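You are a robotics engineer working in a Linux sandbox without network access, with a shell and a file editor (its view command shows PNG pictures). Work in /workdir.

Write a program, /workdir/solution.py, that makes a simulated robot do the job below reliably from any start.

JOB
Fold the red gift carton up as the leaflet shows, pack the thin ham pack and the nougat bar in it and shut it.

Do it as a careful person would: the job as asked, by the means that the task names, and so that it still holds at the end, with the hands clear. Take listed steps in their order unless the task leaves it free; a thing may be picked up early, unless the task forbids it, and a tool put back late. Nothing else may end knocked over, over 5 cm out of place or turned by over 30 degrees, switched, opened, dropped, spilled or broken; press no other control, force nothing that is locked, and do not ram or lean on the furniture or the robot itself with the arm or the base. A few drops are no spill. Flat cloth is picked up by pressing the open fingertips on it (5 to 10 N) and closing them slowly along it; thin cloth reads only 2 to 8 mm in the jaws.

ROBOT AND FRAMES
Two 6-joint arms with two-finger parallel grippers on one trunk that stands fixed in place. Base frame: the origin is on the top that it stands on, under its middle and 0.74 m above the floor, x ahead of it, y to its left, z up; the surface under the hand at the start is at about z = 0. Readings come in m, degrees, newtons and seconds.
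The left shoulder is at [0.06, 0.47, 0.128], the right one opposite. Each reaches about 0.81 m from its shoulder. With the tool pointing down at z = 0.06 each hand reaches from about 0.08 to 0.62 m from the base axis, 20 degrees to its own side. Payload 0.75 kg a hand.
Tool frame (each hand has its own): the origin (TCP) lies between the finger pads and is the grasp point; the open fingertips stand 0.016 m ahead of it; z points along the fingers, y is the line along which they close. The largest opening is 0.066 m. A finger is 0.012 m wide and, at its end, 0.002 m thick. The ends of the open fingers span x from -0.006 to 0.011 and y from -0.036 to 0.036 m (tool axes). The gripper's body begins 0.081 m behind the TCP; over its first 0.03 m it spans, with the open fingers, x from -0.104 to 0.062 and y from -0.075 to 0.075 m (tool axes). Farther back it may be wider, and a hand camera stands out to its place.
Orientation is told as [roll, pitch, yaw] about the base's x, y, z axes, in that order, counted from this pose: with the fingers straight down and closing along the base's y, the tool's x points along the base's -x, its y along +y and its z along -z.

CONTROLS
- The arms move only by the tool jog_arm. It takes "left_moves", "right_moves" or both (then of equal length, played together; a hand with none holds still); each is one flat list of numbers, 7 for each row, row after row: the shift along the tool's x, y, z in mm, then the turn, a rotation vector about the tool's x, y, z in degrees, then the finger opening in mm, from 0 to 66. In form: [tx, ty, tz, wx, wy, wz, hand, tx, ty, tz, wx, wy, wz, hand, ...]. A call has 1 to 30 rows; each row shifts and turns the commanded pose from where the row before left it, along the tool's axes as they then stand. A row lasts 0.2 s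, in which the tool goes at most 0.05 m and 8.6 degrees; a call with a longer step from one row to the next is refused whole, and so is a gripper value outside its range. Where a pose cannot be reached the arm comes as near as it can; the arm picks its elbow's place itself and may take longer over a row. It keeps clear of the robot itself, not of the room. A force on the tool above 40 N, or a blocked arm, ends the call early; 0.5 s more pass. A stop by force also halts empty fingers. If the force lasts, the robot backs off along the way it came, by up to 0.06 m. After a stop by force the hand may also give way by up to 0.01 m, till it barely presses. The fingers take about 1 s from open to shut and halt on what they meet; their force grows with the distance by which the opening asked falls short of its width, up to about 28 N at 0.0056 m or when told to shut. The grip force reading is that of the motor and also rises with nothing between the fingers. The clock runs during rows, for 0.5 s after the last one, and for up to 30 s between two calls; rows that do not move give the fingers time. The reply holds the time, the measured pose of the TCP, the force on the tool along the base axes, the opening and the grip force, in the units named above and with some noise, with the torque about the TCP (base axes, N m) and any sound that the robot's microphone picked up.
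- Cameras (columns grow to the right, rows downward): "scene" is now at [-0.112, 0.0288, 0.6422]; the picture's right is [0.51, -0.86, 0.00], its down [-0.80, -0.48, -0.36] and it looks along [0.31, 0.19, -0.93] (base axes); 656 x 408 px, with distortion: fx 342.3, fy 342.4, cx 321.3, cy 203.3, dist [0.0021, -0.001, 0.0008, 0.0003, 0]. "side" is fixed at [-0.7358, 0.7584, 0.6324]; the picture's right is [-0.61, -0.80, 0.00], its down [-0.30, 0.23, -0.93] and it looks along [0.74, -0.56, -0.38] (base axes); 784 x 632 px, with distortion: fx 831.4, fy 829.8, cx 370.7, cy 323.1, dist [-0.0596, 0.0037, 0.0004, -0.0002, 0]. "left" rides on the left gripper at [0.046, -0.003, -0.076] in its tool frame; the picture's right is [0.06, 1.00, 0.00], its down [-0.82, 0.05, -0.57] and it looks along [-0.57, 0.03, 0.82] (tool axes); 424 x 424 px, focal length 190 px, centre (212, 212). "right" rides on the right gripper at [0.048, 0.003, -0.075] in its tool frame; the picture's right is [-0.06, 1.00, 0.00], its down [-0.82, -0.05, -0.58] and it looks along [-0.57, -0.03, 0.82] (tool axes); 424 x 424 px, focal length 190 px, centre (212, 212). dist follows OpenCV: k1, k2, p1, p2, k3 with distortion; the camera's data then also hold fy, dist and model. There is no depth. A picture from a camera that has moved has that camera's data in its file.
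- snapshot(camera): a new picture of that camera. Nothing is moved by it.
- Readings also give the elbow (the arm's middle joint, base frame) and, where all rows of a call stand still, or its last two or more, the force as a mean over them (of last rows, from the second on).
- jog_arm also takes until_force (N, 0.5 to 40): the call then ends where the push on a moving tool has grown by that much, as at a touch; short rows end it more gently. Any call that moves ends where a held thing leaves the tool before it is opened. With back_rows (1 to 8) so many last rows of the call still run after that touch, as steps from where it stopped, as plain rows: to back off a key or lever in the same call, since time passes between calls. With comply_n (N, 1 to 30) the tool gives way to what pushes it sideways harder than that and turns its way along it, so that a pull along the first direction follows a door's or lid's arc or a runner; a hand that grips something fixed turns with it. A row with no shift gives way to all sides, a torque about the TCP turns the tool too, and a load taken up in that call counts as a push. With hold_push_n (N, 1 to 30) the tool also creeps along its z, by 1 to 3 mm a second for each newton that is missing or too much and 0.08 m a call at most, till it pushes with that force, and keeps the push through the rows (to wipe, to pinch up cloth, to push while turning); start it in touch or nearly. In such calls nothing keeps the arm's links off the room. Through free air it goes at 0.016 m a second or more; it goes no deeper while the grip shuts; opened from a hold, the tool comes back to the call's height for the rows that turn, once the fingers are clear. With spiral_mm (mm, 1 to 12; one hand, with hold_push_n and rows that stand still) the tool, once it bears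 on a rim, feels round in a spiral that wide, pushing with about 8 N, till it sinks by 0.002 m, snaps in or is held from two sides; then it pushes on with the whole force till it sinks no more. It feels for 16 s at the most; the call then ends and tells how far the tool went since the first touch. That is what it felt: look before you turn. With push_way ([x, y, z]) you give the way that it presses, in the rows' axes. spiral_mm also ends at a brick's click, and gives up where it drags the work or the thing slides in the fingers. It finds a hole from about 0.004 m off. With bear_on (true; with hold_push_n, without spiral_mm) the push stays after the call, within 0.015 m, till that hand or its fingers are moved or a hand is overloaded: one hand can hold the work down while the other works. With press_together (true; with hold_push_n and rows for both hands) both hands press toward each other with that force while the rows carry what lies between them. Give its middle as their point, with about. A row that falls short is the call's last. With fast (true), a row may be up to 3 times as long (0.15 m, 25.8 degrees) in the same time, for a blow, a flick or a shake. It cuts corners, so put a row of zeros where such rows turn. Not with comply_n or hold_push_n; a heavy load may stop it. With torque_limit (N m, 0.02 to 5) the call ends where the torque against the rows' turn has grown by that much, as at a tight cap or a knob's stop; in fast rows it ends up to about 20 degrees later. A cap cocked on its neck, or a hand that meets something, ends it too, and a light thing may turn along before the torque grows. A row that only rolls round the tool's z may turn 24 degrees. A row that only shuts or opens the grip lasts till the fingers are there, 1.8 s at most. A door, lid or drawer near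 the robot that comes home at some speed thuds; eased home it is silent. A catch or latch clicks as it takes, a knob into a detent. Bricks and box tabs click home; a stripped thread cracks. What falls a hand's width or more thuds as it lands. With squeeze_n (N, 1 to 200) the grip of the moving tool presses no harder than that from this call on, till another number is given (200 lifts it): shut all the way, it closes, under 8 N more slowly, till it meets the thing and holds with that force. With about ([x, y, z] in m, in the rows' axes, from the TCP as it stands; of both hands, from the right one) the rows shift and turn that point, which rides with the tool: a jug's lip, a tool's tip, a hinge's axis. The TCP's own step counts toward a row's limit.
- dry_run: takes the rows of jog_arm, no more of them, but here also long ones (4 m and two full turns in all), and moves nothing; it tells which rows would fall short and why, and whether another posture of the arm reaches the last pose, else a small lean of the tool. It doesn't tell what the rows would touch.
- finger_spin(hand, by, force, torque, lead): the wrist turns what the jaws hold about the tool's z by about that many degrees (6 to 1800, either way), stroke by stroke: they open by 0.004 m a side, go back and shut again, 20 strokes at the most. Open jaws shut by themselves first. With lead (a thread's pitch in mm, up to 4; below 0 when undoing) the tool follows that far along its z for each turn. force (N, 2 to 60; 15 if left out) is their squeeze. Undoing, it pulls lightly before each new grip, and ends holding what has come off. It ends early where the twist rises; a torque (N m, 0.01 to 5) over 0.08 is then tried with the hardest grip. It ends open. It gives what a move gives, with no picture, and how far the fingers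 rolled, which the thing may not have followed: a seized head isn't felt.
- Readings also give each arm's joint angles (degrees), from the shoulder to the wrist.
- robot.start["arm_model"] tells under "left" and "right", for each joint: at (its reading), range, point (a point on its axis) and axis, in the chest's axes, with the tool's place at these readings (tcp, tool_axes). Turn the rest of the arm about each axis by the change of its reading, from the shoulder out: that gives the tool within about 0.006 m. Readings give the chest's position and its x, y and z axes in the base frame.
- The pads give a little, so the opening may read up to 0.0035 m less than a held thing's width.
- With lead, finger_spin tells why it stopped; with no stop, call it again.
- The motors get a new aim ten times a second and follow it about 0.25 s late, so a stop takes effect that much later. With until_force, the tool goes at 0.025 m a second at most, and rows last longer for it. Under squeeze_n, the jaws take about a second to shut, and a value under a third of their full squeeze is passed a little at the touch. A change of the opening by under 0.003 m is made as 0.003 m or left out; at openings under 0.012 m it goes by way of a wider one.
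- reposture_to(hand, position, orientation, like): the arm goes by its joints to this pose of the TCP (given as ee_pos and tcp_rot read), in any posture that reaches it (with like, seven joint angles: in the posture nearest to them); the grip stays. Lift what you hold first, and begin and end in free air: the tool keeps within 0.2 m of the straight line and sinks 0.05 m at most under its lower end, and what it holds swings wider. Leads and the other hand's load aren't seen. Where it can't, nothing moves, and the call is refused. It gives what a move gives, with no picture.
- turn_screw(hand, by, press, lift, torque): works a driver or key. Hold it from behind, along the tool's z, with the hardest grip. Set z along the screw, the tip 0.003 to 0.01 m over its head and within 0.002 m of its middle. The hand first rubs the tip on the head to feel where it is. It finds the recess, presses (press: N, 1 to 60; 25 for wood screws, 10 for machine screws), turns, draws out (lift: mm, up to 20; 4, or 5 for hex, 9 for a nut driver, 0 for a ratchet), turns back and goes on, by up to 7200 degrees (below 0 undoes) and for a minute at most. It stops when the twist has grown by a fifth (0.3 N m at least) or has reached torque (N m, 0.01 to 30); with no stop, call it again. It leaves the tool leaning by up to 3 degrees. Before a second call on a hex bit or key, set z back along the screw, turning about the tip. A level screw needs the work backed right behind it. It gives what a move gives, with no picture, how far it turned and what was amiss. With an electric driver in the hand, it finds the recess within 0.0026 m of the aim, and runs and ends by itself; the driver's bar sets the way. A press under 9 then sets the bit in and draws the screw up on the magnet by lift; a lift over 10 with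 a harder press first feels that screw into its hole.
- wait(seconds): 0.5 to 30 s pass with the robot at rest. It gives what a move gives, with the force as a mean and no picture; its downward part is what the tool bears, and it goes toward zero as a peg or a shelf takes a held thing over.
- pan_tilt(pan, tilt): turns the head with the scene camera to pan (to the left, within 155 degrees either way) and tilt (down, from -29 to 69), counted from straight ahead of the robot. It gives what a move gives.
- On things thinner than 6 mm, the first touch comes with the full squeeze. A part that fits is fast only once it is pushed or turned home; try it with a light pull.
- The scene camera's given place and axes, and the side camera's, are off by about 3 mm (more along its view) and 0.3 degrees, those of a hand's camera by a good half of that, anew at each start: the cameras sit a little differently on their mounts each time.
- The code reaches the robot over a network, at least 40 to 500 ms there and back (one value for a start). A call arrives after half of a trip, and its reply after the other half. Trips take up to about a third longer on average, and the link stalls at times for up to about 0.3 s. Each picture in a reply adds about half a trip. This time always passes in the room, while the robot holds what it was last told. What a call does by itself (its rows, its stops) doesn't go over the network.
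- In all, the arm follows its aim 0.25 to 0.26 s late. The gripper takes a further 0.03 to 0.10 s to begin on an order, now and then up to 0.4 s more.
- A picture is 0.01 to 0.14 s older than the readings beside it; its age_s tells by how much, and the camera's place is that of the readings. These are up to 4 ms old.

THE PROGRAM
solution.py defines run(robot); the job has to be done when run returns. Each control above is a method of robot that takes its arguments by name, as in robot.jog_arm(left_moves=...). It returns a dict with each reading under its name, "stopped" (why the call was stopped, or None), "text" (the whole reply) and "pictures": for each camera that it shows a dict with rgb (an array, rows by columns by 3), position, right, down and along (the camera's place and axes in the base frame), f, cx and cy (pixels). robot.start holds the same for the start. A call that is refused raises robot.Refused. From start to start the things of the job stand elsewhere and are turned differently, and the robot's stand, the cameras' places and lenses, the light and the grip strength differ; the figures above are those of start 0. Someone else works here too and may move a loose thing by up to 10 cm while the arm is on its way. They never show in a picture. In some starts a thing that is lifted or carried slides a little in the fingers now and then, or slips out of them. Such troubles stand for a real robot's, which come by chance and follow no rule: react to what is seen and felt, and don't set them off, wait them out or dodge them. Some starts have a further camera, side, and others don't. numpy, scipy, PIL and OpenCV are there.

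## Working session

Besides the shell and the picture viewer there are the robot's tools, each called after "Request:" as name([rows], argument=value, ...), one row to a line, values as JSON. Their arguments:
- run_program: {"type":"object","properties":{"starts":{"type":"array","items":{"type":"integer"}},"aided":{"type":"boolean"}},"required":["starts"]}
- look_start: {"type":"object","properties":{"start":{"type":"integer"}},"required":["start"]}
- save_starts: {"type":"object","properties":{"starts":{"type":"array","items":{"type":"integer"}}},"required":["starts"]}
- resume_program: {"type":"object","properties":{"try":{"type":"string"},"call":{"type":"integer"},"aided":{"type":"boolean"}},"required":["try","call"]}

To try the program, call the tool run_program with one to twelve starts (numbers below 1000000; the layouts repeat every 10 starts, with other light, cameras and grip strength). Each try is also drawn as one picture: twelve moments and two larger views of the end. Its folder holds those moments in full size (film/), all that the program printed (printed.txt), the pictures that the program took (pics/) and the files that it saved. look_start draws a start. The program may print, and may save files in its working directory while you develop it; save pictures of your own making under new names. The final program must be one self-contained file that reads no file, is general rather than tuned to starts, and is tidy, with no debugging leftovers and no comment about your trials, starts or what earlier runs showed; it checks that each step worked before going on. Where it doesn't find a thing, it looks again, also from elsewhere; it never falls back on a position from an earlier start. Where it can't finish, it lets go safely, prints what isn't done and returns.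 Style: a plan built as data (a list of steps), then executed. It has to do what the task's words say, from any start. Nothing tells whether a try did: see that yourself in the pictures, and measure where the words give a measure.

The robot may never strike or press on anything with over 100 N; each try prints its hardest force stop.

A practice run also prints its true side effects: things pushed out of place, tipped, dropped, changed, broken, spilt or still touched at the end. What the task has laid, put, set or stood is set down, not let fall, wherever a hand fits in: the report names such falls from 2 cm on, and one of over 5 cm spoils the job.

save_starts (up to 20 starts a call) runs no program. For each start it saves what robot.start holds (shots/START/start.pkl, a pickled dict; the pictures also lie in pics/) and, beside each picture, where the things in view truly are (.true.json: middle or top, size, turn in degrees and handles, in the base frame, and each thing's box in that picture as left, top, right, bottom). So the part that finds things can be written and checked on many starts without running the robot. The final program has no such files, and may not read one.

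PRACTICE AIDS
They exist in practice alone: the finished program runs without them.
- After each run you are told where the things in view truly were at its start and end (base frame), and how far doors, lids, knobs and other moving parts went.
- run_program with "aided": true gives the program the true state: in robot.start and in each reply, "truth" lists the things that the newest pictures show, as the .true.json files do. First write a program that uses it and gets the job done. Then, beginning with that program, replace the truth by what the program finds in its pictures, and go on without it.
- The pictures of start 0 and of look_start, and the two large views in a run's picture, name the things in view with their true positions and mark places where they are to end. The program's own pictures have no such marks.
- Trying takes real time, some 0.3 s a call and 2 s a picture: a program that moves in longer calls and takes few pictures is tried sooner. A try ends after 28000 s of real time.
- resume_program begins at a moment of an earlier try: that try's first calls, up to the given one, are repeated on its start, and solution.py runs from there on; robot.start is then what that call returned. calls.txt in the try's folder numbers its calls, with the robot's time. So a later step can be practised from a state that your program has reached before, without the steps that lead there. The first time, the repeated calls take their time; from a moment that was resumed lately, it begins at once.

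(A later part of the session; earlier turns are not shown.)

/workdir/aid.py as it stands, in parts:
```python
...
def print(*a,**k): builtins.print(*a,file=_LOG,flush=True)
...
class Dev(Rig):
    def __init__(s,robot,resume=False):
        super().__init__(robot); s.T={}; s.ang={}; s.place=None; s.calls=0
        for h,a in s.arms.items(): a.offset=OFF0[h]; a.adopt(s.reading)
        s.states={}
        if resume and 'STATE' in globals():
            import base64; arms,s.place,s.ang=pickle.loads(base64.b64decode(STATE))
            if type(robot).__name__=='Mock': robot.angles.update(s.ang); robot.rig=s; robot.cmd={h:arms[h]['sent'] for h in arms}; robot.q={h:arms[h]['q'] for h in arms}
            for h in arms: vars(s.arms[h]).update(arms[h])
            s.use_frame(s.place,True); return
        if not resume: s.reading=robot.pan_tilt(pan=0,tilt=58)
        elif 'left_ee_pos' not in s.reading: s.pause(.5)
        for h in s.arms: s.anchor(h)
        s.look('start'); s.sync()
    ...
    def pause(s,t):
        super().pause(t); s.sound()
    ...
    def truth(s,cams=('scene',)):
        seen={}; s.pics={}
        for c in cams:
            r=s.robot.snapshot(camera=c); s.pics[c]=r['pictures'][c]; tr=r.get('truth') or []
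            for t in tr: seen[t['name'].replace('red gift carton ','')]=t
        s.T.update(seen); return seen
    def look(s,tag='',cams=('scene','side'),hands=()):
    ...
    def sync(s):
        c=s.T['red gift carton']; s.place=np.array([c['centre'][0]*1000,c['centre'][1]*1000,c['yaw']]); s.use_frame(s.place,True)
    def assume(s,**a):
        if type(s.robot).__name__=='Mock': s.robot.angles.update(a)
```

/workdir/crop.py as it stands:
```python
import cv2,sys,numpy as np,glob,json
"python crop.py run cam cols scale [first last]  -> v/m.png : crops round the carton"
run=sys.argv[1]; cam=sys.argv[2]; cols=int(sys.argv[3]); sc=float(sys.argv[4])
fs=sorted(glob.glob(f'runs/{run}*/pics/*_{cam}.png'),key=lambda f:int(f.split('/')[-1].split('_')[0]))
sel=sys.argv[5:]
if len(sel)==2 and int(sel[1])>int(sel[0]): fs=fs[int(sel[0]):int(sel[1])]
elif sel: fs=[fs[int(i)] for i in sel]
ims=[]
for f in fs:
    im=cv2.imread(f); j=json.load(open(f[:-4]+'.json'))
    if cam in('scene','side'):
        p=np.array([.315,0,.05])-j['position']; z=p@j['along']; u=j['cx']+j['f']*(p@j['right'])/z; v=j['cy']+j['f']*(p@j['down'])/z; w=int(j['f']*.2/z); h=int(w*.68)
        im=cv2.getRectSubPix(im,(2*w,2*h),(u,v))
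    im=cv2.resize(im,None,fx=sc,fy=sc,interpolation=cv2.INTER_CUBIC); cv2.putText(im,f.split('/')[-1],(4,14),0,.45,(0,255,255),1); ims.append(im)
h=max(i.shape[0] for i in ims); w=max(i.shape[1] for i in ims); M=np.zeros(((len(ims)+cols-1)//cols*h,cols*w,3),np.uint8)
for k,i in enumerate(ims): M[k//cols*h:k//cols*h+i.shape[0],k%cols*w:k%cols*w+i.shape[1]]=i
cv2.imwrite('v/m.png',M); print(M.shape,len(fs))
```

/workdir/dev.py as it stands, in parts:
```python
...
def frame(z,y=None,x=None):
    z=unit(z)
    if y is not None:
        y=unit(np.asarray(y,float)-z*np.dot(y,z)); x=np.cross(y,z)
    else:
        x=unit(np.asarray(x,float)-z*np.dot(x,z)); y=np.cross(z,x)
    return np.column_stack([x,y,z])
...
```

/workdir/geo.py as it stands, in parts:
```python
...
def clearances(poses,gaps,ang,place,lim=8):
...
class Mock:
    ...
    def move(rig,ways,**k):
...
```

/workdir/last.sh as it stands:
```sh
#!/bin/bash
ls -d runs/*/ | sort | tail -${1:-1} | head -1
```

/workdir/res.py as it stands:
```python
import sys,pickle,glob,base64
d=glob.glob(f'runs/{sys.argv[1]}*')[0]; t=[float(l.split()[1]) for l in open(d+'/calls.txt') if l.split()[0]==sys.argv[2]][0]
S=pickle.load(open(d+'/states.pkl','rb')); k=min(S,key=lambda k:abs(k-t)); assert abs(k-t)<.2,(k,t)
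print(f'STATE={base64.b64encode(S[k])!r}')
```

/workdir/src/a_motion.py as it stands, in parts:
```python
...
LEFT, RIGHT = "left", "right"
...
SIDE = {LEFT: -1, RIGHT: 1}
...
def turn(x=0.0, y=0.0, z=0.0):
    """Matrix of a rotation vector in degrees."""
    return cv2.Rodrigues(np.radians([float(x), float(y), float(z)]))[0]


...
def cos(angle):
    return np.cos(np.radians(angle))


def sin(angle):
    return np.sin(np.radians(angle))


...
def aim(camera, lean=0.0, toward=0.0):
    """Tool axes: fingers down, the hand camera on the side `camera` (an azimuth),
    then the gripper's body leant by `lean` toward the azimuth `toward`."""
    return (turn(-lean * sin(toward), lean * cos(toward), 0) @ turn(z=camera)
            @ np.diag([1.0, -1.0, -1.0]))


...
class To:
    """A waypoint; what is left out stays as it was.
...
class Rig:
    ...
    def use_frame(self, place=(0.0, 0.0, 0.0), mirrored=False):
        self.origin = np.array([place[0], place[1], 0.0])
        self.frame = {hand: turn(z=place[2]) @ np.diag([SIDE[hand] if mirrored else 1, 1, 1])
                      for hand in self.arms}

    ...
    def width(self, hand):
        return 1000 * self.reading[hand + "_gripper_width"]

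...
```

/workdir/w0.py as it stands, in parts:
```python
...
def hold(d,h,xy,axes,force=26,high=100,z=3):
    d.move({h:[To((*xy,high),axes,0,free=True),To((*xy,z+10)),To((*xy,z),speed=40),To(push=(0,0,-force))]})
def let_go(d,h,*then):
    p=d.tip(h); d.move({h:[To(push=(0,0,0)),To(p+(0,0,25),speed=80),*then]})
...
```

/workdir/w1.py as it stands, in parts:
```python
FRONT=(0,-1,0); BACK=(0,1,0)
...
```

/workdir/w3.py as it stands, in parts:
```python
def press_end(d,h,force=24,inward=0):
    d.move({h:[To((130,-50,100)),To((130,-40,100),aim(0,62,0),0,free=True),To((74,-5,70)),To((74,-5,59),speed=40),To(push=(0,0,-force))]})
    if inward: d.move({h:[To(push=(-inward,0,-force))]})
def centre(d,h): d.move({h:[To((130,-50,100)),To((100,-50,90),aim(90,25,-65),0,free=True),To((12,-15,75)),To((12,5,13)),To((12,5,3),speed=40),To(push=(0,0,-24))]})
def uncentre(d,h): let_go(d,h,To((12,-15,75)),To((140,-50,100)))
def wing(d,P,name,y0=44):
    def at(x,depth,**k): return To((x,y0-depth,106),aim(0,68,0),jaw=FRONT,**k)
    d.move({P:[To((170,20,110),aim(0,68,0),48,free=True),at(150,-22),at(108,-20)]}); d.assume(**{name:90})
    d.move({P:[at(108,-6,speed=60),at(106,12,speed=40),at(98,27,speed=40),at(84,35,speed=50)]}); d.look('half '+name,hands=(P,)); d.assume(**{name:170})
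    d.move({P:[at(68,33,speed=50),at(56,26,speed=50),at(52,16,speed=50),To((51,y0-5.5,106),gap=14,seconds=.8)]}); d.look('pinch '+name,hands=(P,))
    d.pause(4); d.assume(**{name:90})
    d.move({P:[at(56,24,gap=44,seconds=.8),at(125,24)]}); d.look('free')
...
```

```bash
cd /workdir && cat $(./last.sh)log.txt; python crop.py 039 scene 6 1.15
```

```text
      !! 254.6 heard: click
clicked [254.6] Rfe=89 Ro=89 Rt=84 Ri=95 Rw=1 moved[1.2 0.8 0. ] |r e[-1.   1.6 -0. ] F[-0.1  3.4 18.6] w0.0
half Lbe [279.1] F=88 B=89 Lbe=78 Rt=85 Ri=94 moved[ 0.3 -4.1 -3. ] |l e[ 0.9  0.8 -1.7] F[ 4.1 -1.1  0.7] w47.9
pinch Lbe [282.6] lid=6 Lbe=157 moved[ 0.3 -4.1 -3. ] |l e[-0.8 -1.9 -3.3] F[-1.1  1.4 -2.6] w13.7
free [288.3] Lbe=88 moved[ 0.3 -4.1 -3. ]
half Lfe [296.8] Lfe=79 moved[ 0.5 -3.1 -3. ] |l e[ 1.7  0.6 -1.2] F[ 3.7 -1.4  1. ] w46.7
pinch Lfe [300.7] Lfe=154 moved[ 0.5 -3.1 -3. ] |l e[ 1.4 -1.5 -2. ] F[ 2.9 -2.1  1.2] w14.1
free [306.4] Lfe=88 moved[ 0.5 -3.1 -3. ]
pushed [319.5] moved[ 0.5 -3.1 -3. ] |l e[-1.4 -0.1  0.4] F[15.3 -2.2 12.5] w42.6
lifted [323.2] Lo=7 Lt=28 Li=17 moved[ 0.5 -3.1 -3. ] |l e[-0.  -0.1 -1.7] F[ 5.6 -0.5  0.8] w41.0
released [327.8] Lo=0 Lt=12 Li=5 moved[ 0.5 -3.1 -3. ]
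under [346.3] Rt=95 Ri=85 moved[ 1.4 -3.3 -3. ] |l e[ 1.7  0.6 -1.6] F[ 2.8 -1.6  0.3] w50.5
45 [349.5] Lo=29 Lt=24 Li=12 Ro=90 moved[ 1.4 -3.3 -3. ] |l e[ 2.5  0.8 -2.9] F[-1.9  2.3 -1.6] w39.9
90 [352.7] Lfe=90 Lbe=90 Lo=90 Li=11 moved[ 1.4 -3.3 -3. ] |l e[ 1.7  2.4 -3.1] F[ 5.2 -0.8 -0.2] w31.5
flat [356.4] Lfe=89 Lbe=89 Lo=87 Lt=80 Li=13 Rfe=90 moved[ 1.4 -3.3 -3. ] |l e[-0.9  0.8  2.3] F[-3.9  0.5  0.8] w0.0
open [360.6] Lbe=88 Lo=80 Lt=78 Li=12 moved[ 1.4 -3.3 -3. ] |l e[-1.   0.2  0.4] F[-4.1  0.2  1.2] w61.9
astride [363.5] Lfe=90 Lbe=90 Lo=90 Lt=84 moved[ 1.4 -3.3 -3. ] |l e[-1.7  1.6 -0.1] F[3.8 0.1 2.1] w48.6
down [367.2] Lt=99 Li=54 Rt=95 moved[ 1.4 -3.3 -3. ] |l e[-0.4  6.2  6.4] F[10.4 -0.   6.9] w29.6
pinched [371.0] Lt=72 Li=108 moved[ 1.4 -3.3 -3. ] |l e[-1.3  7.4  6.7] F[3.1 1.9 3.8] w8.7
dict_keys(['stopped', 'text', 'time_s', 'left_ee_pos', 'left_tcp_rot', 'left_wrist_force', 'left_wrist_torque', 'left_gripper_width', 'left_gripper_force', 'left_joint angles', 'left_elbow', 'right_ee_pos', 'right_tcp_rot', 'right_wrist_force', 'right_wrist_torque', 'right_gripper_width', 'right_gripper_force', 'right_joint angles', 'right_elbow', "left joints allow a turn about the tool's z of", 'chest position', 'chest axes', 'head pan, tilt', 'truth', 'pictures'])
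pressed [373.5] moved[ 1.4 -3.3 -3. ] |l e[-1.3  7.1  6.6] F[1.5 1.7 8. ] w8.7
free [377.5] lid=8 Lo=90 Lt=77 Li=102 moved[ 1.4 -3.3 -3. ]
      !! 388.4 heard: click
clicked [388.4] Lt=95 Li=84 moved[ 1.4 -3.3 -3. ] |l e[-0.8 -2.8 -0.1] F[ 2.2 -0.6 21.1] w0.0
ends done [394.5] Ro=90 Rt=94 moved[-0.5 -3.  -3. ]
half Lw [413.6] F=89 B=91 lid=12 Lw=61 moved[-0.7 -3.9 -3. ] |l e[ 3.3  7.3 -2.2] F[5.8 0.4 0.4] w47.5
pinch Lw [417.8] B=90 lid=4 tuck=0 Lw=159 moved[-0.7 -3.9 -3. ] |l e[-0.4 -3.3 -1.9] F[-1.2  1.3 -1.2] w14.4
free [425.6] lid=5 Lw=90 moved[-0.7 -3.9 -3. ]
half Rw [455.8] B=91 lid=11 Ri=86 Rw=26 moved[-0.2 -7.1 -2. ] |r e[ 9.7  9.1 -1.3] F[ 1.9  6.4 -1.5] w47.9
pinch Rw [459.4] Rw=20 moved[-0.2 -7.1 -2. ] |r e[ 2.6  4.5 -1.3] F[-0.4  7.  -1.1] w13.3
free [467.2] F=88 lid=8 Lt=94 Li=85 Lw=88 Rw=11 moved[ 0.4 -9.2 -4. ]
lid 0 [471.7] B=88 lid=-10 tuck=-2 moved[ 0.4 -9.2 -4. ] |r e[ 0.4 -2.1 -2.3] F[ 3.2 -5.7 -1.2] w0.0
lid -20 [474.2] B=86 lid=-23 tuck=-4 moved[ 0.4 -9.2 -4. ] |r e[-1.5 -4.1 -2.2] F[ 2.7 -7.  -0.4] w0.0
lid -40 [476.5] lid=-40 Lt=93 Li=86 Ri=87 moved[ 0.4 -9.2 -4. ] |r e[-2.  -3.3 -2.1] F[ 1.5 -7.2  0.1] w0.0
lid -58 [478.9] lid=-57 moved[ 0.4 -9.2 -4. ] |r e[-2.5 -4.5 -0.8] F[ 2.1 -6.3  1.7] w0.0
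free [486.6] B=89 lid=-31 Rt=93 moved[ 0.6 -8.2 -4. ]
done [490.9] F=89 tuck=-2 moved[-0.6 -9.  -4. ]
(870, 1296, 3) 34
```

View /workdir/v/m.png

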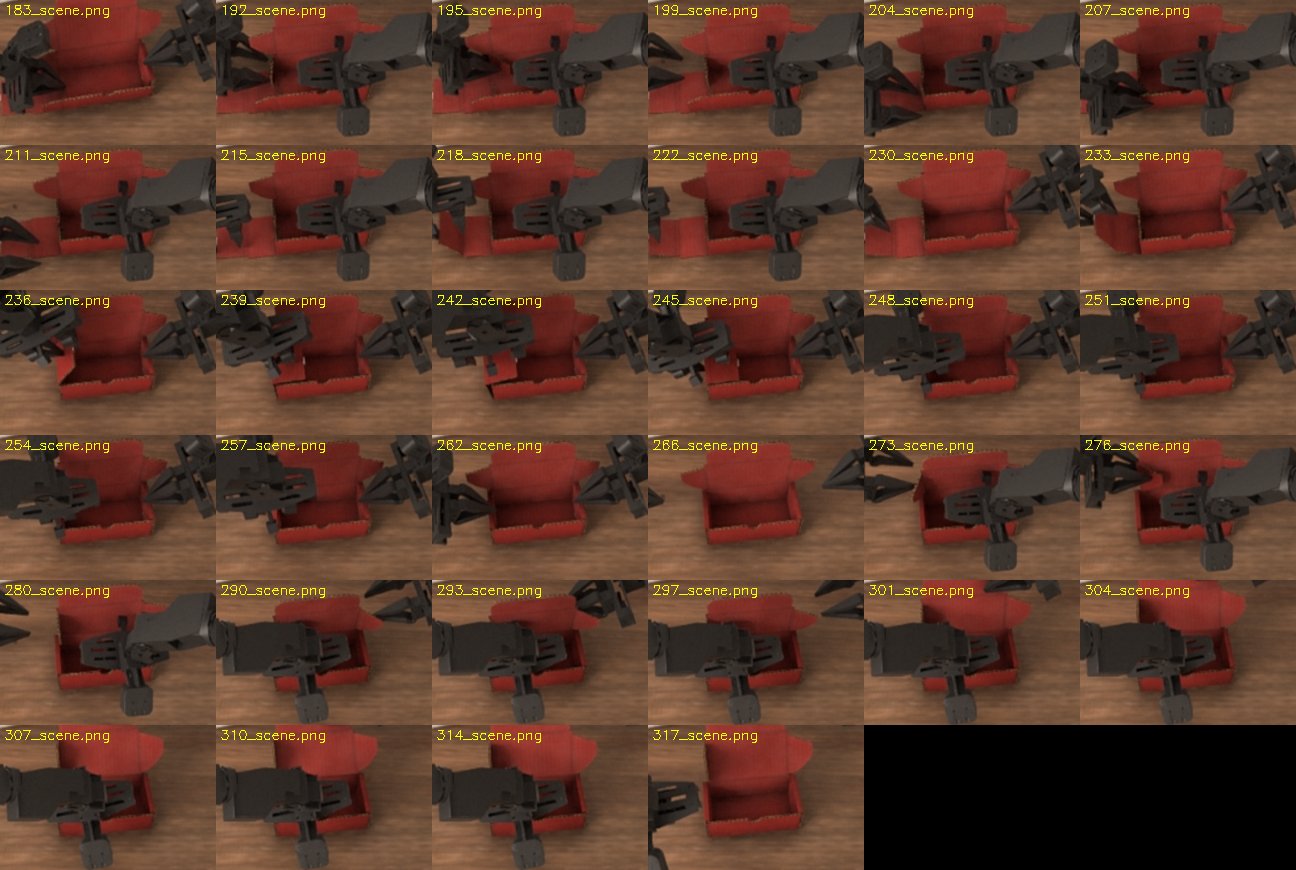

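```bash
cd /workdir
grep -n "394.5\|39[5-7]\.[0-9] s" runs/039_start0/calls.txt; python - <<'EOF'
s=open('w3.py').read()
s=s[:s.index('def wing')]
s=s.replace("def press_end(d,h,force=24,inward=0):","def press_end(d,h,force=24,inward=0,x=74):").replace("To((74,-5,70)),To((74,-5,59),speed=40)","To((x,-5,70)),To((x,-5,59),speed=40)")
s+='''def rolled(roll,out): return turn(x=roll)@aim(0,out,0)
def wing(d,P,name,y0=41):
    def at(x,depth,push=(0,0,0),**k): return To((x,y0-depth,106),aim(0,68,0),jaw=FRONT,push=push,**k)
    d.move({P:[To((170,20,110),aim(0,68,0),48,free=True),at(150,-25),at(108,-23)]}); d.assume(**{name:90})
    d.move({P:[at(108,-8,speed=60),at(108,12,(0,-4,0),speed=40),at(102,28,(-2,-3,0),speed=40),at(86,35,(-3,-1,0),speed=50)]}); d.look('half '+name,hands=(P,)); d.assume(**{name:170})
    d.move({P:[at(68,31,(-3,1,0),speed=50),at(56,24,(-2,2,0),speed=50),at(52,15,speed=50),To((51,y0-4.5,106),gap=13,seconds=.8)]}); d.look('pinch '+name,hands=(P,))
    d.pause(4); d.assume(**{name:92})
    d.move({P:[at(56,22,gap=44,seconds=.8),at(125,22)]}); d.look('free')
def on_lid(lid,s,lift=0): return np.array([44-s*sin(lid)+lift*cos(lid),54.5+s*cos(lid)+lift*sin(lid)])
def on_tuck(lid,tuck,r,lift=0): return on_lid(lid,83.8)+on_lid(lid+tuck,r,lift)-(44,54.5)
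def set_tuck(d,P):
    def at(lid,tuck,r=14,**k): return To((25+.6*(r-14),*on_tuck(lid,tuck,r)),rolled(lid+tuck,35),**k)
    d.move({P:[To((140,20,150)),at(6,0,70,gap=40,free=True),at(6,0,speed=80),To(gap=0,seconds=1.2)]}); d.look('tuck held',hands=(P,)); d.assume(lid=-68,tuck=98)
    d.move({P:[at(6-74*u,98*u,speed=80) for u in np.linspace(.1,1,10)]}); d.look('bent',hands=(P,)); d.pause(4); d.assume(lid=-40,tuck=52)
    d.move({P:[*(at(-68+28*u,98-46*u,speed=80) for u in (.25,.5,.75,1)),To(gap=40,seconds=1),at(-40,52,70),To((140,20,190))]}); d.look('free')
def pack(d,h,name,level):
    t=d.T[name]; c=np.array(t['centre'])*1000; d.use_frame()
    home=-90*SIDE[h]; cam=home+(t['yaw']-home+90)%180-90
    if d.robot.__class__.__name__!='Mock' or 1: d.move({h:[To((*c[:2],110),aim(cam),66,free=True),To((*c[:2],25)),To((*c[:2],8),speed=50)]})
    d.move({h:[To(gap=0,seconds=2)]},squeeze_n=5); d.look('gripped',cams=('scene',h),hands=(h,))
    d.move({h:[To((*c[:2],110))]}); d.sync()
    d.move({h:[To((0,0,100),rolled(5,0),free=True),To((0,1,60)),To((0,2,level+13),speed=40)]}); d.look('lowered',hands=(h,),cams=('scene','side',h))
    w=d.width(h); d.arms[h].gap=w+7; d.move({h:[To(seconds=.8),To((0,-3,100),speed=80)]},squeeze_n=200)
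    d.move({h:[To((190,-50,120))]}); d.look('packed'); print('   ',d.frame[RIGHT].T@(np.array(d.T[name]['centre'])*1000-d.origin),d.T[name]['yaw']-d.place[2],d.T[name]['tilt'])
def shut(d,P,H):
    x=20
    def behind(lid,roll,out,gap,s=62,**k): return To((x,*on_lid(lid,s,2+6*sin(out)*abs(sin(lid-roll)))),rolled(roll,out),gap,jaw=BACK,**k)
    def cage(lid,tuck,r=26,s=60,out=15,**k):
        a,b=on_lid(lid,s,1.5),on_tuck(lid,tuck,r,1.5); roll=np.degrees(np.arctan2(*(a-b)[::-1])); m=(a+b)/2+6*sin(out)*np.array([-sin(roll),cos(roll)])
        return To((x,*m),rolled(roll,out),np.linalg.norm(a-b),**k)
    d.move({P:[To((140,40,200),rolled(-25,40),66,free=True),To((x+20,135,160),jaw=BACK),To((x,112,100),jaw=BACK,speed=80)]}); d.look('behind',hands=(P,)); d.assume(lid=40)
    d.move({P:[behind(a,-27,40-(a+30)/3,66,speed=70) for a in range(-30,41,10)]}); d.look('40',hands=(P,)); d.assume(lid=44,tuck=65)
    d.move({P:[cage(44,65,seconds=1.4)]}); d.look('caged',hands=(P,)); d.assume(lid=50,tuck=114)
    d.move({P:[cage(46,82,seconds=.8),cage(48,98,seconds=.8),cage(50,114,seconds=.8)]}); d.look('tucked',hands=(P,)); d.assume(lid=67)
    d.move({P:[cage(58,114,seconds=.8),cage(67,114,seconds=.8)]}); d.look('entered',hands=(P,)); d.assume(lid=72,tuck=104)
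    d.move({P:[behind(69,10,15,50,60,seconds=1),behind(72,-10,15,50,60,seconds=1)]}); d.look('B off',hands=(P,H))
    let_go(d,H,To((170,-30,110))); d.assume(lid=90,tuck=90)
    d.move({P:[behind(80,-10,15,50,60,speed=40),behind(90,-10,15,50,60,speed=40,push=(0,0,-3)),To(push=(0,0,-12),seconds=.6)]}); d.look('pressed',hands=(P,)); d.pause(5)
    let_go(d,P,To((150,-30,130))); d.look('free'); d.pause(10); d.look('later')
'''
open('w3.py','w').write(s)
EOF
cat > x4.py <<'EOF'
def run(robot):
    d=Dev(robot,True); d.assume(F=88,B=88,lid=6)
    try:
        centre(d,RIGHT); d.look(); d.sync(); wing(d,LEFT,'Lw'); d.move({LEFT:[To((150,-30,130))]})
        uncentre(d,RIGHT)
        centre(d,LEFT); d.look(); d.sync(); wing(d,RIGHT,'Rw'); set_tuck(d,RIGHT)
        uncentre(d,LEFT); d.move({RIGHT:[To((200,-40,150))]}); d.look('done'); d.pause(.5)
        pack(d,LEFT,'thin ham pack',3); pack(d,RIGHT,'nougat bar',20); d.sync(); d.pause(.5)
        press_end(d,LEFT,22,0,79.5); d.look('held'); d.sync(); shut(d,RIGHT,LEFT)
    except Failed as e: print('FAILED',e)
EOF
```

```text
232:232 394.5 s jog_arm
234:234 395.2 s snapshot
235:235 396.6 s wait
```

```bash
cd /workdir && python res.py 039 235 > r.py; cat >> aid.py <<'EOF'
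EOF
python - <<'EOF'
s=open('aid.py').read()
s=s.replace("s.use_frame(s.place,True); return","s.use_frame(s.place,True); s.truth(('scene','side')); return")
open('aid.py','w').write(s)
EOF
./mk.sh src/a_motion.py aid.py r.py w1.py w2.py w3.py x4.py; python geo.py 0 -f | cut -c1-220
```

```text
centre:76 n=50 r.fingerA/F:-1@45 r.fingerB/F:-1@47 r.fingerA/table:0@47 r.fingerA/floor:-1@47 r.fingerB/table:1@47 r.fingerB/floor:-1@47
wing:83 n=9 l.fingerB/Lw:-1@5 l.fingerA/lid:-1@9 l.fingerA/tuck:4@9 l.fingerA/Lw:1@9
wing:85 n=7 l.fingerA/lid:4@1 l.fingerA/Lw:5@1 l.fingerB/Lw:-1@3
let_go:6 n=14 r.fingerA/table:0@1 r.fingerA/floor:-1@1 r.fingerA/F:-1@1 r.fingerB/table:1@1 r.fingerB/floor:-1@1 r.fingerB/F:-1@1
centre:76 n=47 l.fingerA/Lw:4@19 l.fingerA/floor:-1@45 l.fingerA/F:-1@45 l.fingerB/floor:-1@45 l.fingerB/F:-1@45 l.fingerA/table:1@45 l.fingerB/table:0@45 l.rail/Lt:5@43
wing:83 n=9 r.fingerA/Rw:-1@5 r.fingerB/lid:-1@9 r.fingerB/tuck:4@9 r.fingerB/Rw:1@9
wing:85 n=7 r.fingerA/Rw:-1@3 r.fingerB/lid:4@1 r.fingerB/Rw:5@1
set_tuck:90 n=29 r.fingerB/tuck:-1@29 r.fingerA/tuck:3@29
set_tuck:91 n=10 r.fingerA/tuck:-0@10 r.fingerB/tuck:-1@9 r.fingerA/Rw:1@10
set_tuck:92 n=16 r.fingerA/tuck:-1@1 r.fingerB/tuck:-1@1
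let_go:6 n=14 l.fingerA/table:1@1 l.fingerA/floor:-1@1 l.fingerA/F:-1@1 l.fingerB/table:0@1 l.fingerB/floor:-1@1 l.fingerB/F:-1@1 l.rail/Lt:5@1
pack:96 n=51 l.dummy/r.dummy:-7@39 r.fingerA/F:-1@51 r.fingerA/Rfe:2@51 r.fingerA/Ro:5@51 r.fingerA/Rt:-0@51 r.fingerA/Ri:-1@51 r.fingerA/floor:5@51
pack:97 n=10 r.fingerA/floor:5@1 r.fingerA/F:-1@1 r.fingerA/Rfe:-1@7 r.fingerA/Ro:-1@3 r.fingerA/Rt:-1@7 r.fingerA/Ri:-1@7
pack:98 n=4 r.fingerA/Ro:5@1
pack:99 n=27 l.dummy/r.dummy:-34@17 l.motor/r.dummy:3@15 l.dummy/r.motor:3@17
pack:100 n=9 l.dummy/r.dummy:-12@9
pack:101 n=8 l.dummy/r.dummy:-18@1
press_end:74 n=43 l.fingerA/Lo:-0@41 l.fingerA/Lt:-1@41 l.fingerA/Li:1@41 l.fingerB/Lo:-0@41 l.fingerB/Lt:-1@41 l.fingerB/Li:1@41
shut:109 n=10 r.fingerA/tuck:0@7 r.fingerB/lid:-1@10
shut:110 n=7 r.fingerB/lid:-1@5 r.fingerA/tuck:-1@7
shut:111 n=12 r.fingerA/tuck:-1@3 r.fingerB/lid:-1@5
shut:112 n=8 r.fingerA/tuck:2@5 r.fingerB/lid:-1@5
shut:113 n=10 r.fingerB/lid:-1@9
let_go:6 n=10 l.fingerA/lid:2@5 l.fingerA/Lo:-0@1 l.fingerA/Lt:-1@1 l.fingerA/Li:1@1 l.fingerA/Lw:1@1 l.fingerB/lid:2@5 l.fingerB/Lo:-0@1 l.fingerB/Lt:-1@1 l.fingerB/Li:1@1 l.fingerB/Lw:1@1
shut:115 n=7 r.fingerB/lid:-1@1
let_go:6 n=10 r.fingerB/lid:-1@1
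mock ok 53 calls 215 s
```

```bash
cd /workdir && sed -i "s/place=getattr(m,'place',None) or .*/place=rig.place/" geo.py && cat > s3.py <<'EOF'
from geo import *
import itertools
ang=dict(F=87,B=88,lid=7,Rfe=90,Rbe=90,Ro=90,Rt=90,Ri=90,Rw=92)
res=[]
for x,y,lean,tw,cam in itertools.product((0,10),(4,8,12,16),(17,20,23,26),(-60,-75,-90),(80,90,100)):
    c=clearances({RIGHT:(np.array([x+300,y,3.]),aim(cam,lean,tw))},{RIGHT:0},ang,(300,0,0),12)
    c={k:v for k,v in c.items() if k[1] not in('table','floor','post')}
    k=min(c,key=c.get); res.append((round(c[k],1),x,y,lean,tw,cam,k))
for r in sorted(res)[::-1][:14]: print(r)
EOF
time python s3.py
```

```text
(np.float64(2.1), 10, 16, 26, -75, 90, ('r.fingerA', 'F'))
(np.float64(2.1), 0, 16, 26, -75, 90, ('r.fingerA', 'F'))
(np.float64(1.9), 10, 12, 23, -75, 90, ('r.fingerA', 'F'))
(np.float64(1.9), 0, 12, 23, -75, 90, ('r.fingerA', 'F'))
(np.float64(1.6), 10, 16, 26, -90, 90, ('r.fingerA', 'F'))
(np.float64(1.6), 10, 8, 20, -75, 90, ('r.fingerA', 'F'))
(np.float64(1.6), 0, 16, 26, -90, 90, ('r.fingerA', 'F'))
(np.float64(1.6), 0, 8, 20, -75, 90, ('r.fingerA', 'F'))
(np.float64(1.5), 10, 12, 23, -90, 90, ('r.fingerA', 'F'))
(np.float64(1.5), 0, 12, 23, -90, 90, ('r.fingerA', 'F'))
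(np.float64(1.2), 10, 12, 26, -60, 90, ('r.fingerA', 'F'))
(np.float64(1.1), 10, 16, 23, -90, 90, ('r.cam', 'lid'))
(np.float64(1.1), 0, 16, 23, -90, 90, ('r.cam', 'lid'))
(np.float64(1.0), 10, 8, 20, -90, 90, ('r.fingerA', 'F'))
real	0m3.168s
user	0m3.202s
sys	0m0.160s
```

```bash
cd /workdir && sed -i 's/aim(90,25,-65),0,free=True),To((12,-15,75)),To((12,5,13)),To((12,5,3),speed=40)/aim(90,23,-72),0,free=True),To((10,-12,72)),To((10,11,13)),To((10,12,3),speed=40)/; s/To((190,-50,120))/To((260,-50,120))/' w3.py && sed -i 's/d.move({RIGHT:\[To((200,-40,150))\]})/d.move({RIGHT:[To((260,-40,150))]})/' x4.py && ./mk.sh src/a_motion.py aid.py r.py w1.py w2.py w3.py x4.py; python geo.py 0 | cut -c1-220
```

```text
centre:76 n=49 r.cam/lid:4@45
wing:83 n=9 l.fingerB/r.rail:5@3
let_go:6 n=15 r.cam/lid:3@5
centre:76 n=48 l.rail/r.rail:5@39 l.cam/lid:4@45
pack:99 n=27 l.dummy/r.dummy:-3@15
pack:100 n=9 l.dummy/r.dummy:7@7
mock ok 54 calls 219 s
```

```bash
cd /workdir && sed -i 's/To((260,-50,120))/To((310,-50,130))/' w3.py && sed -i 's/To((260,-40,150))/To((310,-40,150))/; s/d.move({LEFT:\[To((150,-30,130))\]})/d.move({LEFT:[To((170,-30,130))]})/; s/uncentre(d,RIGHT)$/uncentre(d,RIGHT); d.move({RIGHT:[To((190,-40,110))]})/' x4.py && ./mk.sh src/a_motion.py aid.py r.py w1.py w2.py w3.py x4.py; python geo.py 0 | cut -c1-220
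```

```text
centre:76 n=49 r.cam/lid:4@45
wing:83 n=9 l.fingerB/r.rail:5@3
let_go:6 n=15 r.cam/lid:3@5
centre:76 n=49 l.cam/lid:4@47
mock ok 55 calls 222 s
```

Request:
resume_program(try="039_start0", call=235, aided=true)

```text
start 0: the program ran to its end; ended at 614 s after 107 calls; force stops 0; side effects: gift lid is still touched; gift flap is still touched; picture: runs/040_start0/film.png
truly, at the start (base frame, m): red gift carton middle [0.316, 0.006, 0.002], turned -80.0 degrees; thin ham pack middle [0.217, 0.285, 0.009], turned -9.0 degrees; red gift carton inside top [0.32, 0.006, 0.003], turned -80.0 degrees; nougat bar middle [0.104, -0.055, 0.008], turned 67.0 degrees; red gift carton right outer wall middle [0.336, -0.105, 0.002], turned to -0.0 degrees (shut 90.0, open 0.0); red gift carton right wall top middle [0.341, -0.135, 0.002], turned to -0.0 degrees (shut 90.0, open 0.0); red gift carton right inner wall middle [0.346, -0.163, 0.002], turned to -0.0 degrees (shut 90.0, open 0.0); red gift carton right back ear middle [0.401, -0.082, 0.002], turned to 0.0 degrees (shut 90.0, open 0.0); red gift carton right front ear middle [0.267, -0.106, 0.002], turned to -0.0 degrees (shut 90.0, open 0.0); red gift carton back wall middle [0.385, 0.018, 0.002], turned to -0.0 degrees (shut 90.0, open 0.0); red gift carton front wall middle [0.247, -0.007, 0.002], turned to 0.0 degrees (shut 90.0, open 0.0); gift box leaflet middle [0.626, 0.24, 0.133], turned -75.0 degrees; red gift carton right lid wing middle [0.469, -0.062, 0.002], turned to 0.0 degrees (shut 90.0, open 0.0); red gift carton lid middle [0.452, 0.03, 0.002], turned to -0.0 degrees (shut 90.0, open 0.0); red gift carton left inner wall middle [0.286, 0.174, 0.002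], turned to -0.0 degrees (shut 90.0, open 0.0); red gift carton left lid wing middle [0.435, 0.122, 0.002], turned to 0.0 degrees (shut 90.0, open 0.0)
truly, at the end (base frame, m): red gift carton middle [0.255, 0.004, 0.002], turned -87.0 degrees; thin ham pack middle [0.267, 0.011, 0.012], turned -89.0 degrees; red gift carton inside top [0.259, 0.005, 0.003], turned -87.0 degrees; nougat bar middle [0.265, 0.011, 0.028], turned 90.0 degrees; red gift carton lid middle [0.301, 0.007, 0.096], turned to -4.4 degrees (shut 90.0, open 0.0); red gift carton right lid wing middle [0.287, -0.067, 0.097], turned to 93.5 degrees (shut 90.0, open 0.0); red gift carton back wall middle [0.298, 0.007, 0.028], turned to 90.3 degrees (shut 90.0, open 0.0); red gift carton right wall top middle [0.26, -0.078, 0.054], turned to 92.5 degrees (shut 90.0, open 0.0); red gift carton tuck flap middle [0.281, 0.006, 0.142], turned to 83.2 degrees (shut 90.0, open 0.0); red gift carton right inner wall middle [0.259, -0.074, 0.029], turned to 86.8 degrees (shut 90.0, open 0.0); red gift carton right back ear middle [0.284, -0.077, 0.026], turned to 89.3 degrees (shut 90.0, open 0.0); red gift carton right outer wall middle [0.26, -0.081, 0.028], turned to 89.5 degrees (shut 90.0, open 0.0); red gift carton front wall middle [0.211, 0.002, 0.028], turned to 89.5 degrees (shut 90.0, open 0.0); red gift carton left lid wing middle [0.278, 0.078, 0.097], turned to 96.3 degrees (shut 90.0, open 0.0); red gift carton left wall top middle [0.25, 0.087, 0.054], turned to 94.1 degrees (shut 90.0, open 0.0); red gift carton left inner wall middle [0.25, 0.083, 0.028], turned to 85.1 degrees (shut 90.0, open 0.0)
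truly, parts that move: red gift carton right outer wall turns from 90 (shut) to 0 (open) degrees: -0 at the start, -0 to 90.5 on the way, 89.5 at the end; red gift carton right wall top turns from 90 (shut) to 0 (open) degrees: -0 at the start, -0 to 95.4 on the way, 92.5 at the end; red gift carton right inner wall turns from 90 (shut) to 0 (open) degrees: -0 at the start, -0 to 106.9 on the way, 86.8 at the end; red gift carton right back ear turns from 90 (shut) to 0 (open) degrees: 0 at the start, 0 to 90.2 on the way, 89.3 at the end; red gift carton right front ear turns from 90 (shut) to 0 (open) degrees: -0 at the start, -0 to 90.2 on the way, 89.3 at the end; red gift carton back wall turns from 90 (shut) to 0 (open) degrees: -0 at the start, -0 to 91.5 on the way, 90.3 at the end; red gift carton front wall turns from 90 (shut) to 0 (open) degrees: 0 at the start, 0 to 89.6 on the way, 89.5 at the end; red gift carton right lid wing turns from 90 (shut) to 0 (open) degrees: 0 at the start, 0 to 159.4 on the way, 93.5 at the end
```

```bash
cd /workdir && cat $(./last.sh)log.txt; python crop.py 040 side 6 .45
```

```text
 [408.7] F=89 moved[-1.3 -1.8 -3. ]
half Lw [415.2] B=90 Lw=80 |l e[-1.1 -1.5 -1.9] F[ 4.2 -1.2  0.3] w47.9
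pinch Lw [418.6] B=89 lid=5 tuck=0 Lw=164 |l e[-0.7 -0.4 -2.3] F[-3.4  4.  -0.8] w11.4
free [426.3] Lw=96
 [445.9] moved[ 1.  -0.1  0. ]
half Rw [459.5] B=91 lid=10 Ri=86 Rw=77 moved[0.1 1.  0. ] |r e[-1.4 -3.1 -1.6] F[ 1.8  1.6 -1.7] w48.3
pinch Rw [462.8] lid=6 Rw=159 moved[0.1 1.  0. ] |r e[-0.3  0.8 -2.2] F[-2.2  5.8  0.6] w13.3
free [470.5] lid=5 Rw=94 moved[0.1 1.  0. ]
tuck held [479.9] lid=9 tuck=-2 moved[0.1 1.  0. ] |r e[-0.7 -1.2 -4.2] F[ 1.  -0.   3.7] w1.9
bent [483.4] B=87 lid=-58 tuck=90 moved[0.1 1.  0. ] |r e[-0.4  2.2  7.1] F[0.5 1.6 5.1] w1.9
free [493.7] B=89 lid=-33 moved[0.1 1.  0. ]
done [500.4] tuck=50 moved[-0.9  1.1  0. ]
gripped [514.6] moved[-0.9  1.1  0. ] |l e[-2.9  1.3 -4.1] F[-0.3  0.1  1.2] w37.6
lowered [527.3] |l e[ 0.6 -0.3 -3.9] F[-0.7  0.3  1.2] w37.6
packed [535.0] moved[-1.4 -2.9 -1. ]
    [-3.7  2.5 12. ] 0.0 0
gripped [551.8] moved[-1.4 -2.9 -1. ] |r e[-2.1  0.1 -3.5] F[1.  1.  4.1] w32.7
lowered [560.0] |r e[-0.4  0.2 -1.7] F[-1.1 -0.2  0.5] w32.7
packed [567.5]
    [-1.8  2.2 28. ] 180.0 0
held [580.9]
behind [589.5] lid=-32 moved[-1.1 -0.9  0. ] |r e[-1.2  0.8  2.2] F[-4.4  6.5  0. ] w63.8
40 [593.1] B=92 lid=22 tuck=40 moved[-1.4 -3.9 -2. ] |r e[ 4.5 10.3  3.3] F[ 3.8 -1.4  3.6] w66.1
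caged [596.0] lid=14 tuck=62 moved[-1.4 -3.9 -2. ] |r e[ 4.  12.9 19.6] F[ 2.   5.3 10.2] w52.8
tucked [600.1] B=91 lid=20 tuck=91 moved[-1.5 -4.9 -2. ] |r e[ 3.7  9.5 18.6] F[4.3 1.5 9.3] w46.4
entered [603.8] lid=39 tuck=103 Lw=98 moved[-2.5 -4.8 -2. ] |r e[ 3.4 10.9 14.7] F[ 8.6 -1.9 16.2] w44.8
B off [607.9] B=92 lid=14 tuck=63 Lw=96 moved[-2.5 -4.8 -2. ] |r e[ 0.8 33.8 24.4] F[-0.6  8.8 14.1] w55.9 |l e[-2.7 -4.8 -0.1] F[-0.2 -0.4 26. ] w0.0
FAILED a move was stopped: stopped in row 4 (right hand): the held thing left the tool; the commanded pose is now the measured one
(284, 630, 3) 24
```

View /workdir/v/m.png

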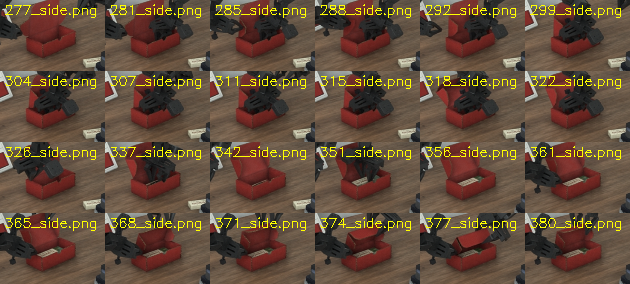

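```bash
cd /workdir && python crop.py 040 side 3 1.8 18 24; cp v/m.png v/a.png; python crop.py 040 scene 3 2.2 -6 -5 -4 -3 -2 -1; python -c "
import cv2,numpy as np
a=cv2.imread('v/a.png');b=cv2.imread('v/m.png');w=min(a.shape[1],b.shape[1]);cv2.imwrite('v/m.png',np.vstack([a[:,:w],b[:,:w]]))"
```

```text
(568, 1263, 3) 6
(554, 1242, 3) 6
```

View /workdir/v/m.png

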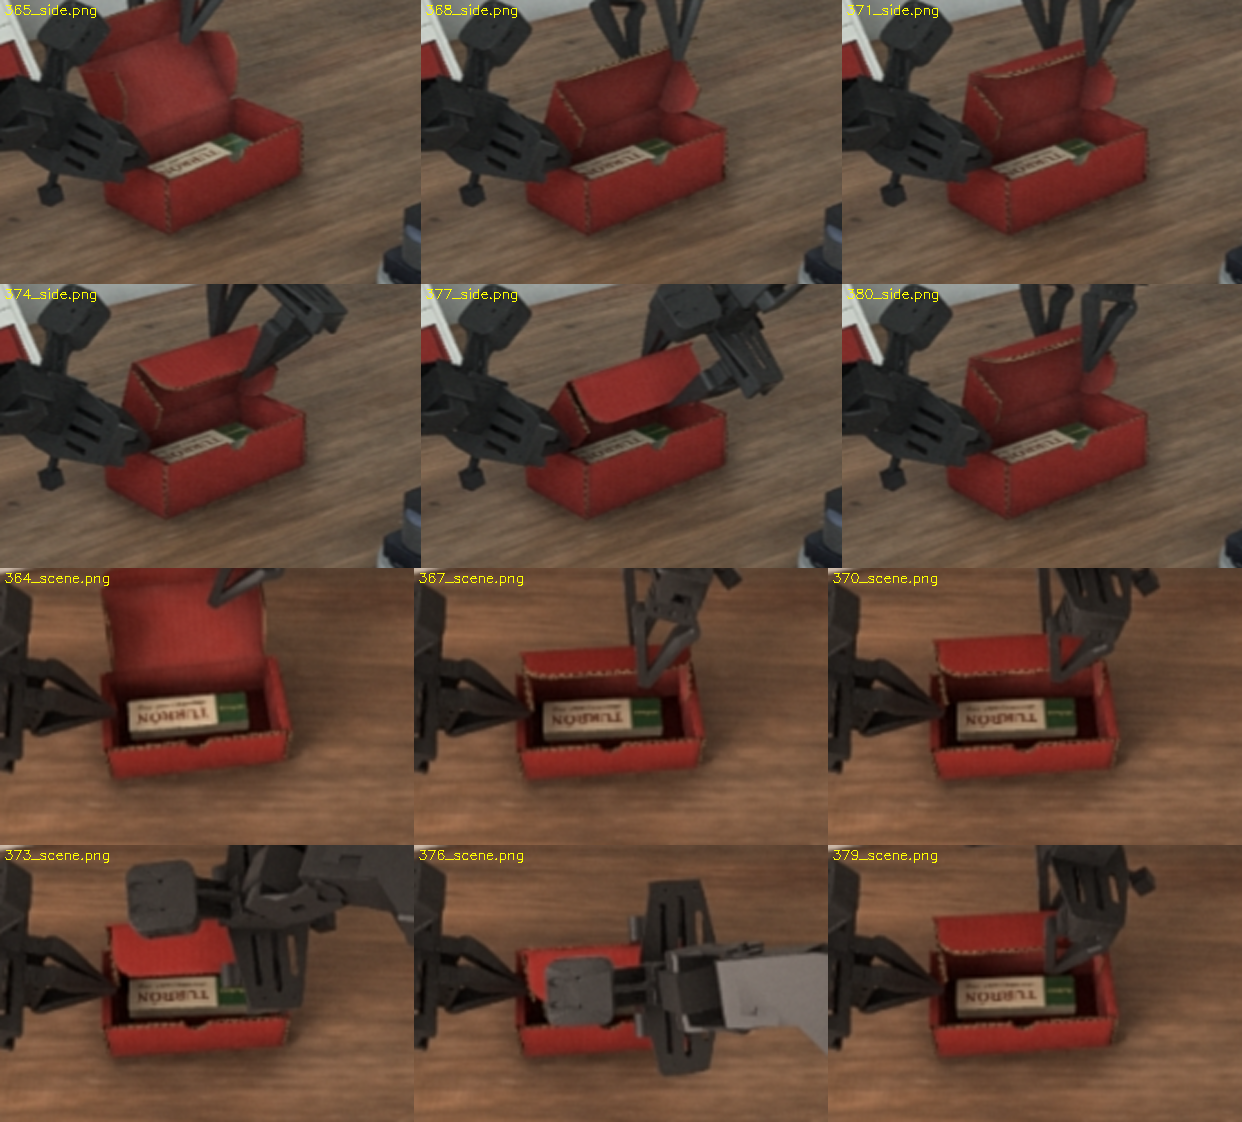

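```bash
cd /workdir && grep -n " 58[0-2]\.[0-9] s" runs/040_start0/calls.txt
python - <<'EOF'
s=open('w3.py').read()
s=s[:s.index('def shut')]
s+='''def shut(d,P,H):
    x=20
    def closing(lid,f,radial=0): return (0,-f*cos(lid)+radial*sin(lid),-f*sin(lid)-radial*cos(lid))
    def behind(lid,roll,out,gap,f=2.5,s=61,**k):
        p=on_lid(lid,s,2+6*sin(out)*abs(sin(lid-roll))) if lid>0 else on_lid(lid,83.8)+(4,-23)
        return To((x,*p),rolled(roll,out),gap,closing(lid,f),jaw=BACK,**k)
    def cage(lid,tuck,f,radial,r=26,s=60,out=15,**k):
        a,b=on_lid(lid,s,1.5),on_tuck(lid,tuck,r,1.5); roll=np.degrees(np.arctan2(*(a-b)[::-1])); m=(a+b)/2+6*sin(out)*np.array([-sin(roll),cos(roll)])
        return To((x,*m),rolled(roll,out),np.linalg.norm(a-b),closing(lid,f,radial),**k)
    d.move({P:[To((140,40,200),rolled(-25,40),0,free=True),To((x+50,120,170)),To((x,112,102),speed=80)]}); d.look('behind',hands=(P,)); d.assume(lid=52)
    d.move({P:[behind(a,min(-27,-a*.85),40-(a+28)*.3,0,speed=60) for a in range(-28,53,10)]}); d.look('52',hands=(P,))
    d.move({P:[behind(52,-46,15,50,seconds=1.6)]}); d.look('opened',hands=(P,)); d.assume(lid=49,tuck=65)
    d.move({P:[cage(50,60,2.5,0,seconds=1.4)]}); d.look('caged',hands=(P,)); d.assume(lid=49,tuck=118)
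    d.move({P:[cage(48,80,2.3,3,seconds=.8),cage(48,100,2.3,4.5,seconds=.8),cage(49,118,2.3,5,seconds=.8)]}); d.look('tucked',hands=(P,)); d.assume(lid=68)
    d.move({P:[cage(58,118,2.5,5,seconds=.8),cage(68,116,2.5,4.5,seconds=.8)]}); d.look('entered',hands=(P,)); d.assume(lid=72,tuck=104)
    d.move({P:[behind(70,20,15,48,3,seconds=1),behind(72,-12,15,48,3,seconds=1)]}); d.look('B off',hands=(P,H))
    d.move({H:[To(push=(0,0,0)),To((110,-5,80)),To((170,-30,110))]}); d.assume(lid=90,tuck=90)
    d.move({P:[behind(80,-12,15,48,4,speed=40),behind(90,-12,15,48,5,speed=40),To(push=(0,0,-12),seconds=.6)]}); d.look('pressed',hands=(P,)); d.pause(5)
    let_go(d,P,To((150,-30,130))); d.look('free'); d.pause(10); d.look('later')
'''
open('w3.py','w').write(s)
EOF
cat > x4.py <<'EOF'
def run(robot):
    d=Dev(robot,True); d.sync(); d.assume(Lw=95,Rw=95)
    try: shut(d,RIGHT,LEFT)
    except Failed as e: print('FAILED',e)
EOF
```

```text
319:319 580.9 s jog_arm
320:320 581.1 s snapshot
321:321 581.5 s snapshot
```

```bash
cd /workdir && python res.py 040 319 > r.py;  ./mk.sh src/a_motion.py aid.py r.py w1.py w2.py w3.py x4.py; python geo.py 0 -v | cut -c1-220
```

```text
shut:111 n=35  r[ 37  56  32  46  91 -52]
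shut:112 n=16  r[ 46  61  24  43 116 -35]
shut:113 n=8  r[ 47  57  30  44 116 -35]
shut:114 n=7  r[ 56  29  72  17  75 -47]
shut:115 n=12  r[ 65  18  94 -12  44 -31]
shut:116 n=8  r[ 73  17 107 -52  33   7]
shut:117 n=10  r[ 56  29  75  20  74 -48]
shut:118 n=9  l[-33 -10 147  83 -44 -50]
shut:119 n=7  r[ 56  30  78  20  71 -49]
let_go:6 n=10  r[ 42  12  92  19  78 -60]
mock ok 13 calls 56 s
```

Request:
resume_program(try="040_start0", call=319, aided=true)

```text
start 0: the program ran to its end; ended at 640 s after 35 calls; force stops 0; side effects: none; picture: runs/041_start0/film.png
truly, at the start (base frame, m): red gift carton middle [0.316, 0.006, 0.002], turned -80.0 degrees; thin ham pack middle [0.217, 0.285, 0.009], turned -9.0 degrees; red gift carton inside top [0.32, 0.006, 0.003], turned -80.0 degrees; nougat bar middle [0.104, -0.055, 0.008], turned 67.0 degrees; red gift carton right outer wall middle [0.336, -0.105, 0.002], turned to -0.0 degrees (shut 90.0, open 0.0); red gift carton right wall top middle [0.341, -0.135, 0.002], turned to -0.0 degrees (shut 90.0, open 0.0); red gift carton right inner wall middle [0.346, -0.163, 0.002], turned to -0.0 degrees (shut 90.0, open 0.0); red gift carton right back ear middle [0.401, -0.082, 0.002], turned to 0.0 degrees (shut 90.0, open 0.0); red gift carton right front ear middle [0.267, -0.106, 0.002], turned to -0.0 degrees (shut 90.0, open 0.0); red gift carton back wall middle [0.385, 0.018, 0.002], turned to -0.0 degrees (shut 90.0, open 0.0); red gift carton front wall middle [0.247, -0.007, 0.002], turned to 0.0 degrees (shut 90.0, open 0.0); gift box leaflet middle [0.626, 0.24, 0.133], turned -75.0 degrees; red gift carton right lid wing middle [0.469, -0.062, 0.002], turned to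 0.0 degrees (shut 90.0, open 0.0); red gift carton lid middle [0.452, 0.03, 0.002], turned to -0.0 degrees (shut 90.0, open 0.0); red gift carton left inner wall middle [0.286, 0.174, 0.002], turned to -0.0 degrees (shut 90.0, open 0.0); red gift carton left lid wing middle [0.435, 0.122, 0.002], turned to 0.0 degrees (shut 90.0, open 0.0)
truly, at the end (base frame, m): red gift carton middle [0.309, 0.007, 0.002], turned -85.0 degrees; nougat bar middle [0.314, 0.004, 0.028], turned 95.0 degrees; red gift carton right wall top middle [0.317, -0.076, 0.054], turned to 93.2 degrees (shut 90.0, open 0.0); red gift carton left wall top middle [0.301, 0.089, 0.054], turned to 94.9 degrees (shut 90.0, open 0.0); red gift carton left outer wall middle [0.301, 0.092, 0.028], turned to 89.5 degrees (shut 90.0, open 0.0); red gift carton right outer wall middle [0.317, -0.079, 0.028], turned to 89.5 degrees (shut 90.0, open 0.0); red gift carton left inner wall middle [0.302, 0.085, 0.028], turned to 84.3 degrees (shut 90.0, open 0.0); red gift carton right front ear middle [0.292, -0.078, 0.027], turned to 89.3 degrees (shut 90.0, open 0.0); red gift carton left lid wing middle [0.304, 0.079, 0.034], turned to 96.3 degrees (shut 90.0, open 0.0); red gift carton right lid wing middle [0.318, -0.066, 0.034], turned to 93.5 degrees (shut 90.0, open 0.0); red gift carton right inner wall middle [0.317, -0.072, 0.028], turned to 86.1 degrees (shut 90.0, open 0.0); red gift carton right back ear middle [0.341, -0.073, 0.026], turned to 89.3 degrees (shut 90.0, open 0.0); red gift carton lid middle [0.309, 0.007, 0.052], turned to 91.5 degrees (shut 90.0, open 0.0); red gift carton front wall middle [0.265, 0.003, 0.028], turned to 89.0 degrees (shut 90.0, open 0.0); red gift carton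 tuck flap middle [0.268, 0.003, 0.027], turned to 88.0 degrees (shut 90.0, open 0.0); red gift carton back wall middle [0.352, 0.011, 0.028], turned to 91.4 degrees (shut 90.0, open 0.0)
truly, parts that move: red gift carton right outer wall turns from 90 (shut) to 0 (open) degrees: -0 at the start, -0 to 89.5 on the way, 89.5 at the end; red gift carton right wall top turns from 90 (shut) to 0 (open) degrees: -0 at the start, -0 to 93.6 on the way, 93.2 at the end; red gift carton right inner wall turns from 90 (shut) to 0 (open) degrees: -0 at the start, -0 to 86.1 on the way, 86.1 at the end; red gift carton right back ear turns from 90 (shut) to 0 (open) degrees: 0 at the start, 0 to 89.3 on the way, 89.3 at the end; red gift carton right front ear turns from 90 (shut) to 0 (open) degrees: -0 at the start, -0 to 89.3 on the way, 89.3 at the end; red gift carton back wall turns from 90 (shut) to 0 (open) degrees: -0 at the start, -0 to 91.5 on the way, 91.4 at the end; red gift carton front wall turns from 90 (shut) to 0 (open) degrees: 0 at the start, 0 to 89.6 on the way, 89 at the end; red gift carton right lid wing turns from 90 (shut) to 0 (open) degrees: 0 at the start, 0 to 159.4 on the way, 93.5 at the end
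```

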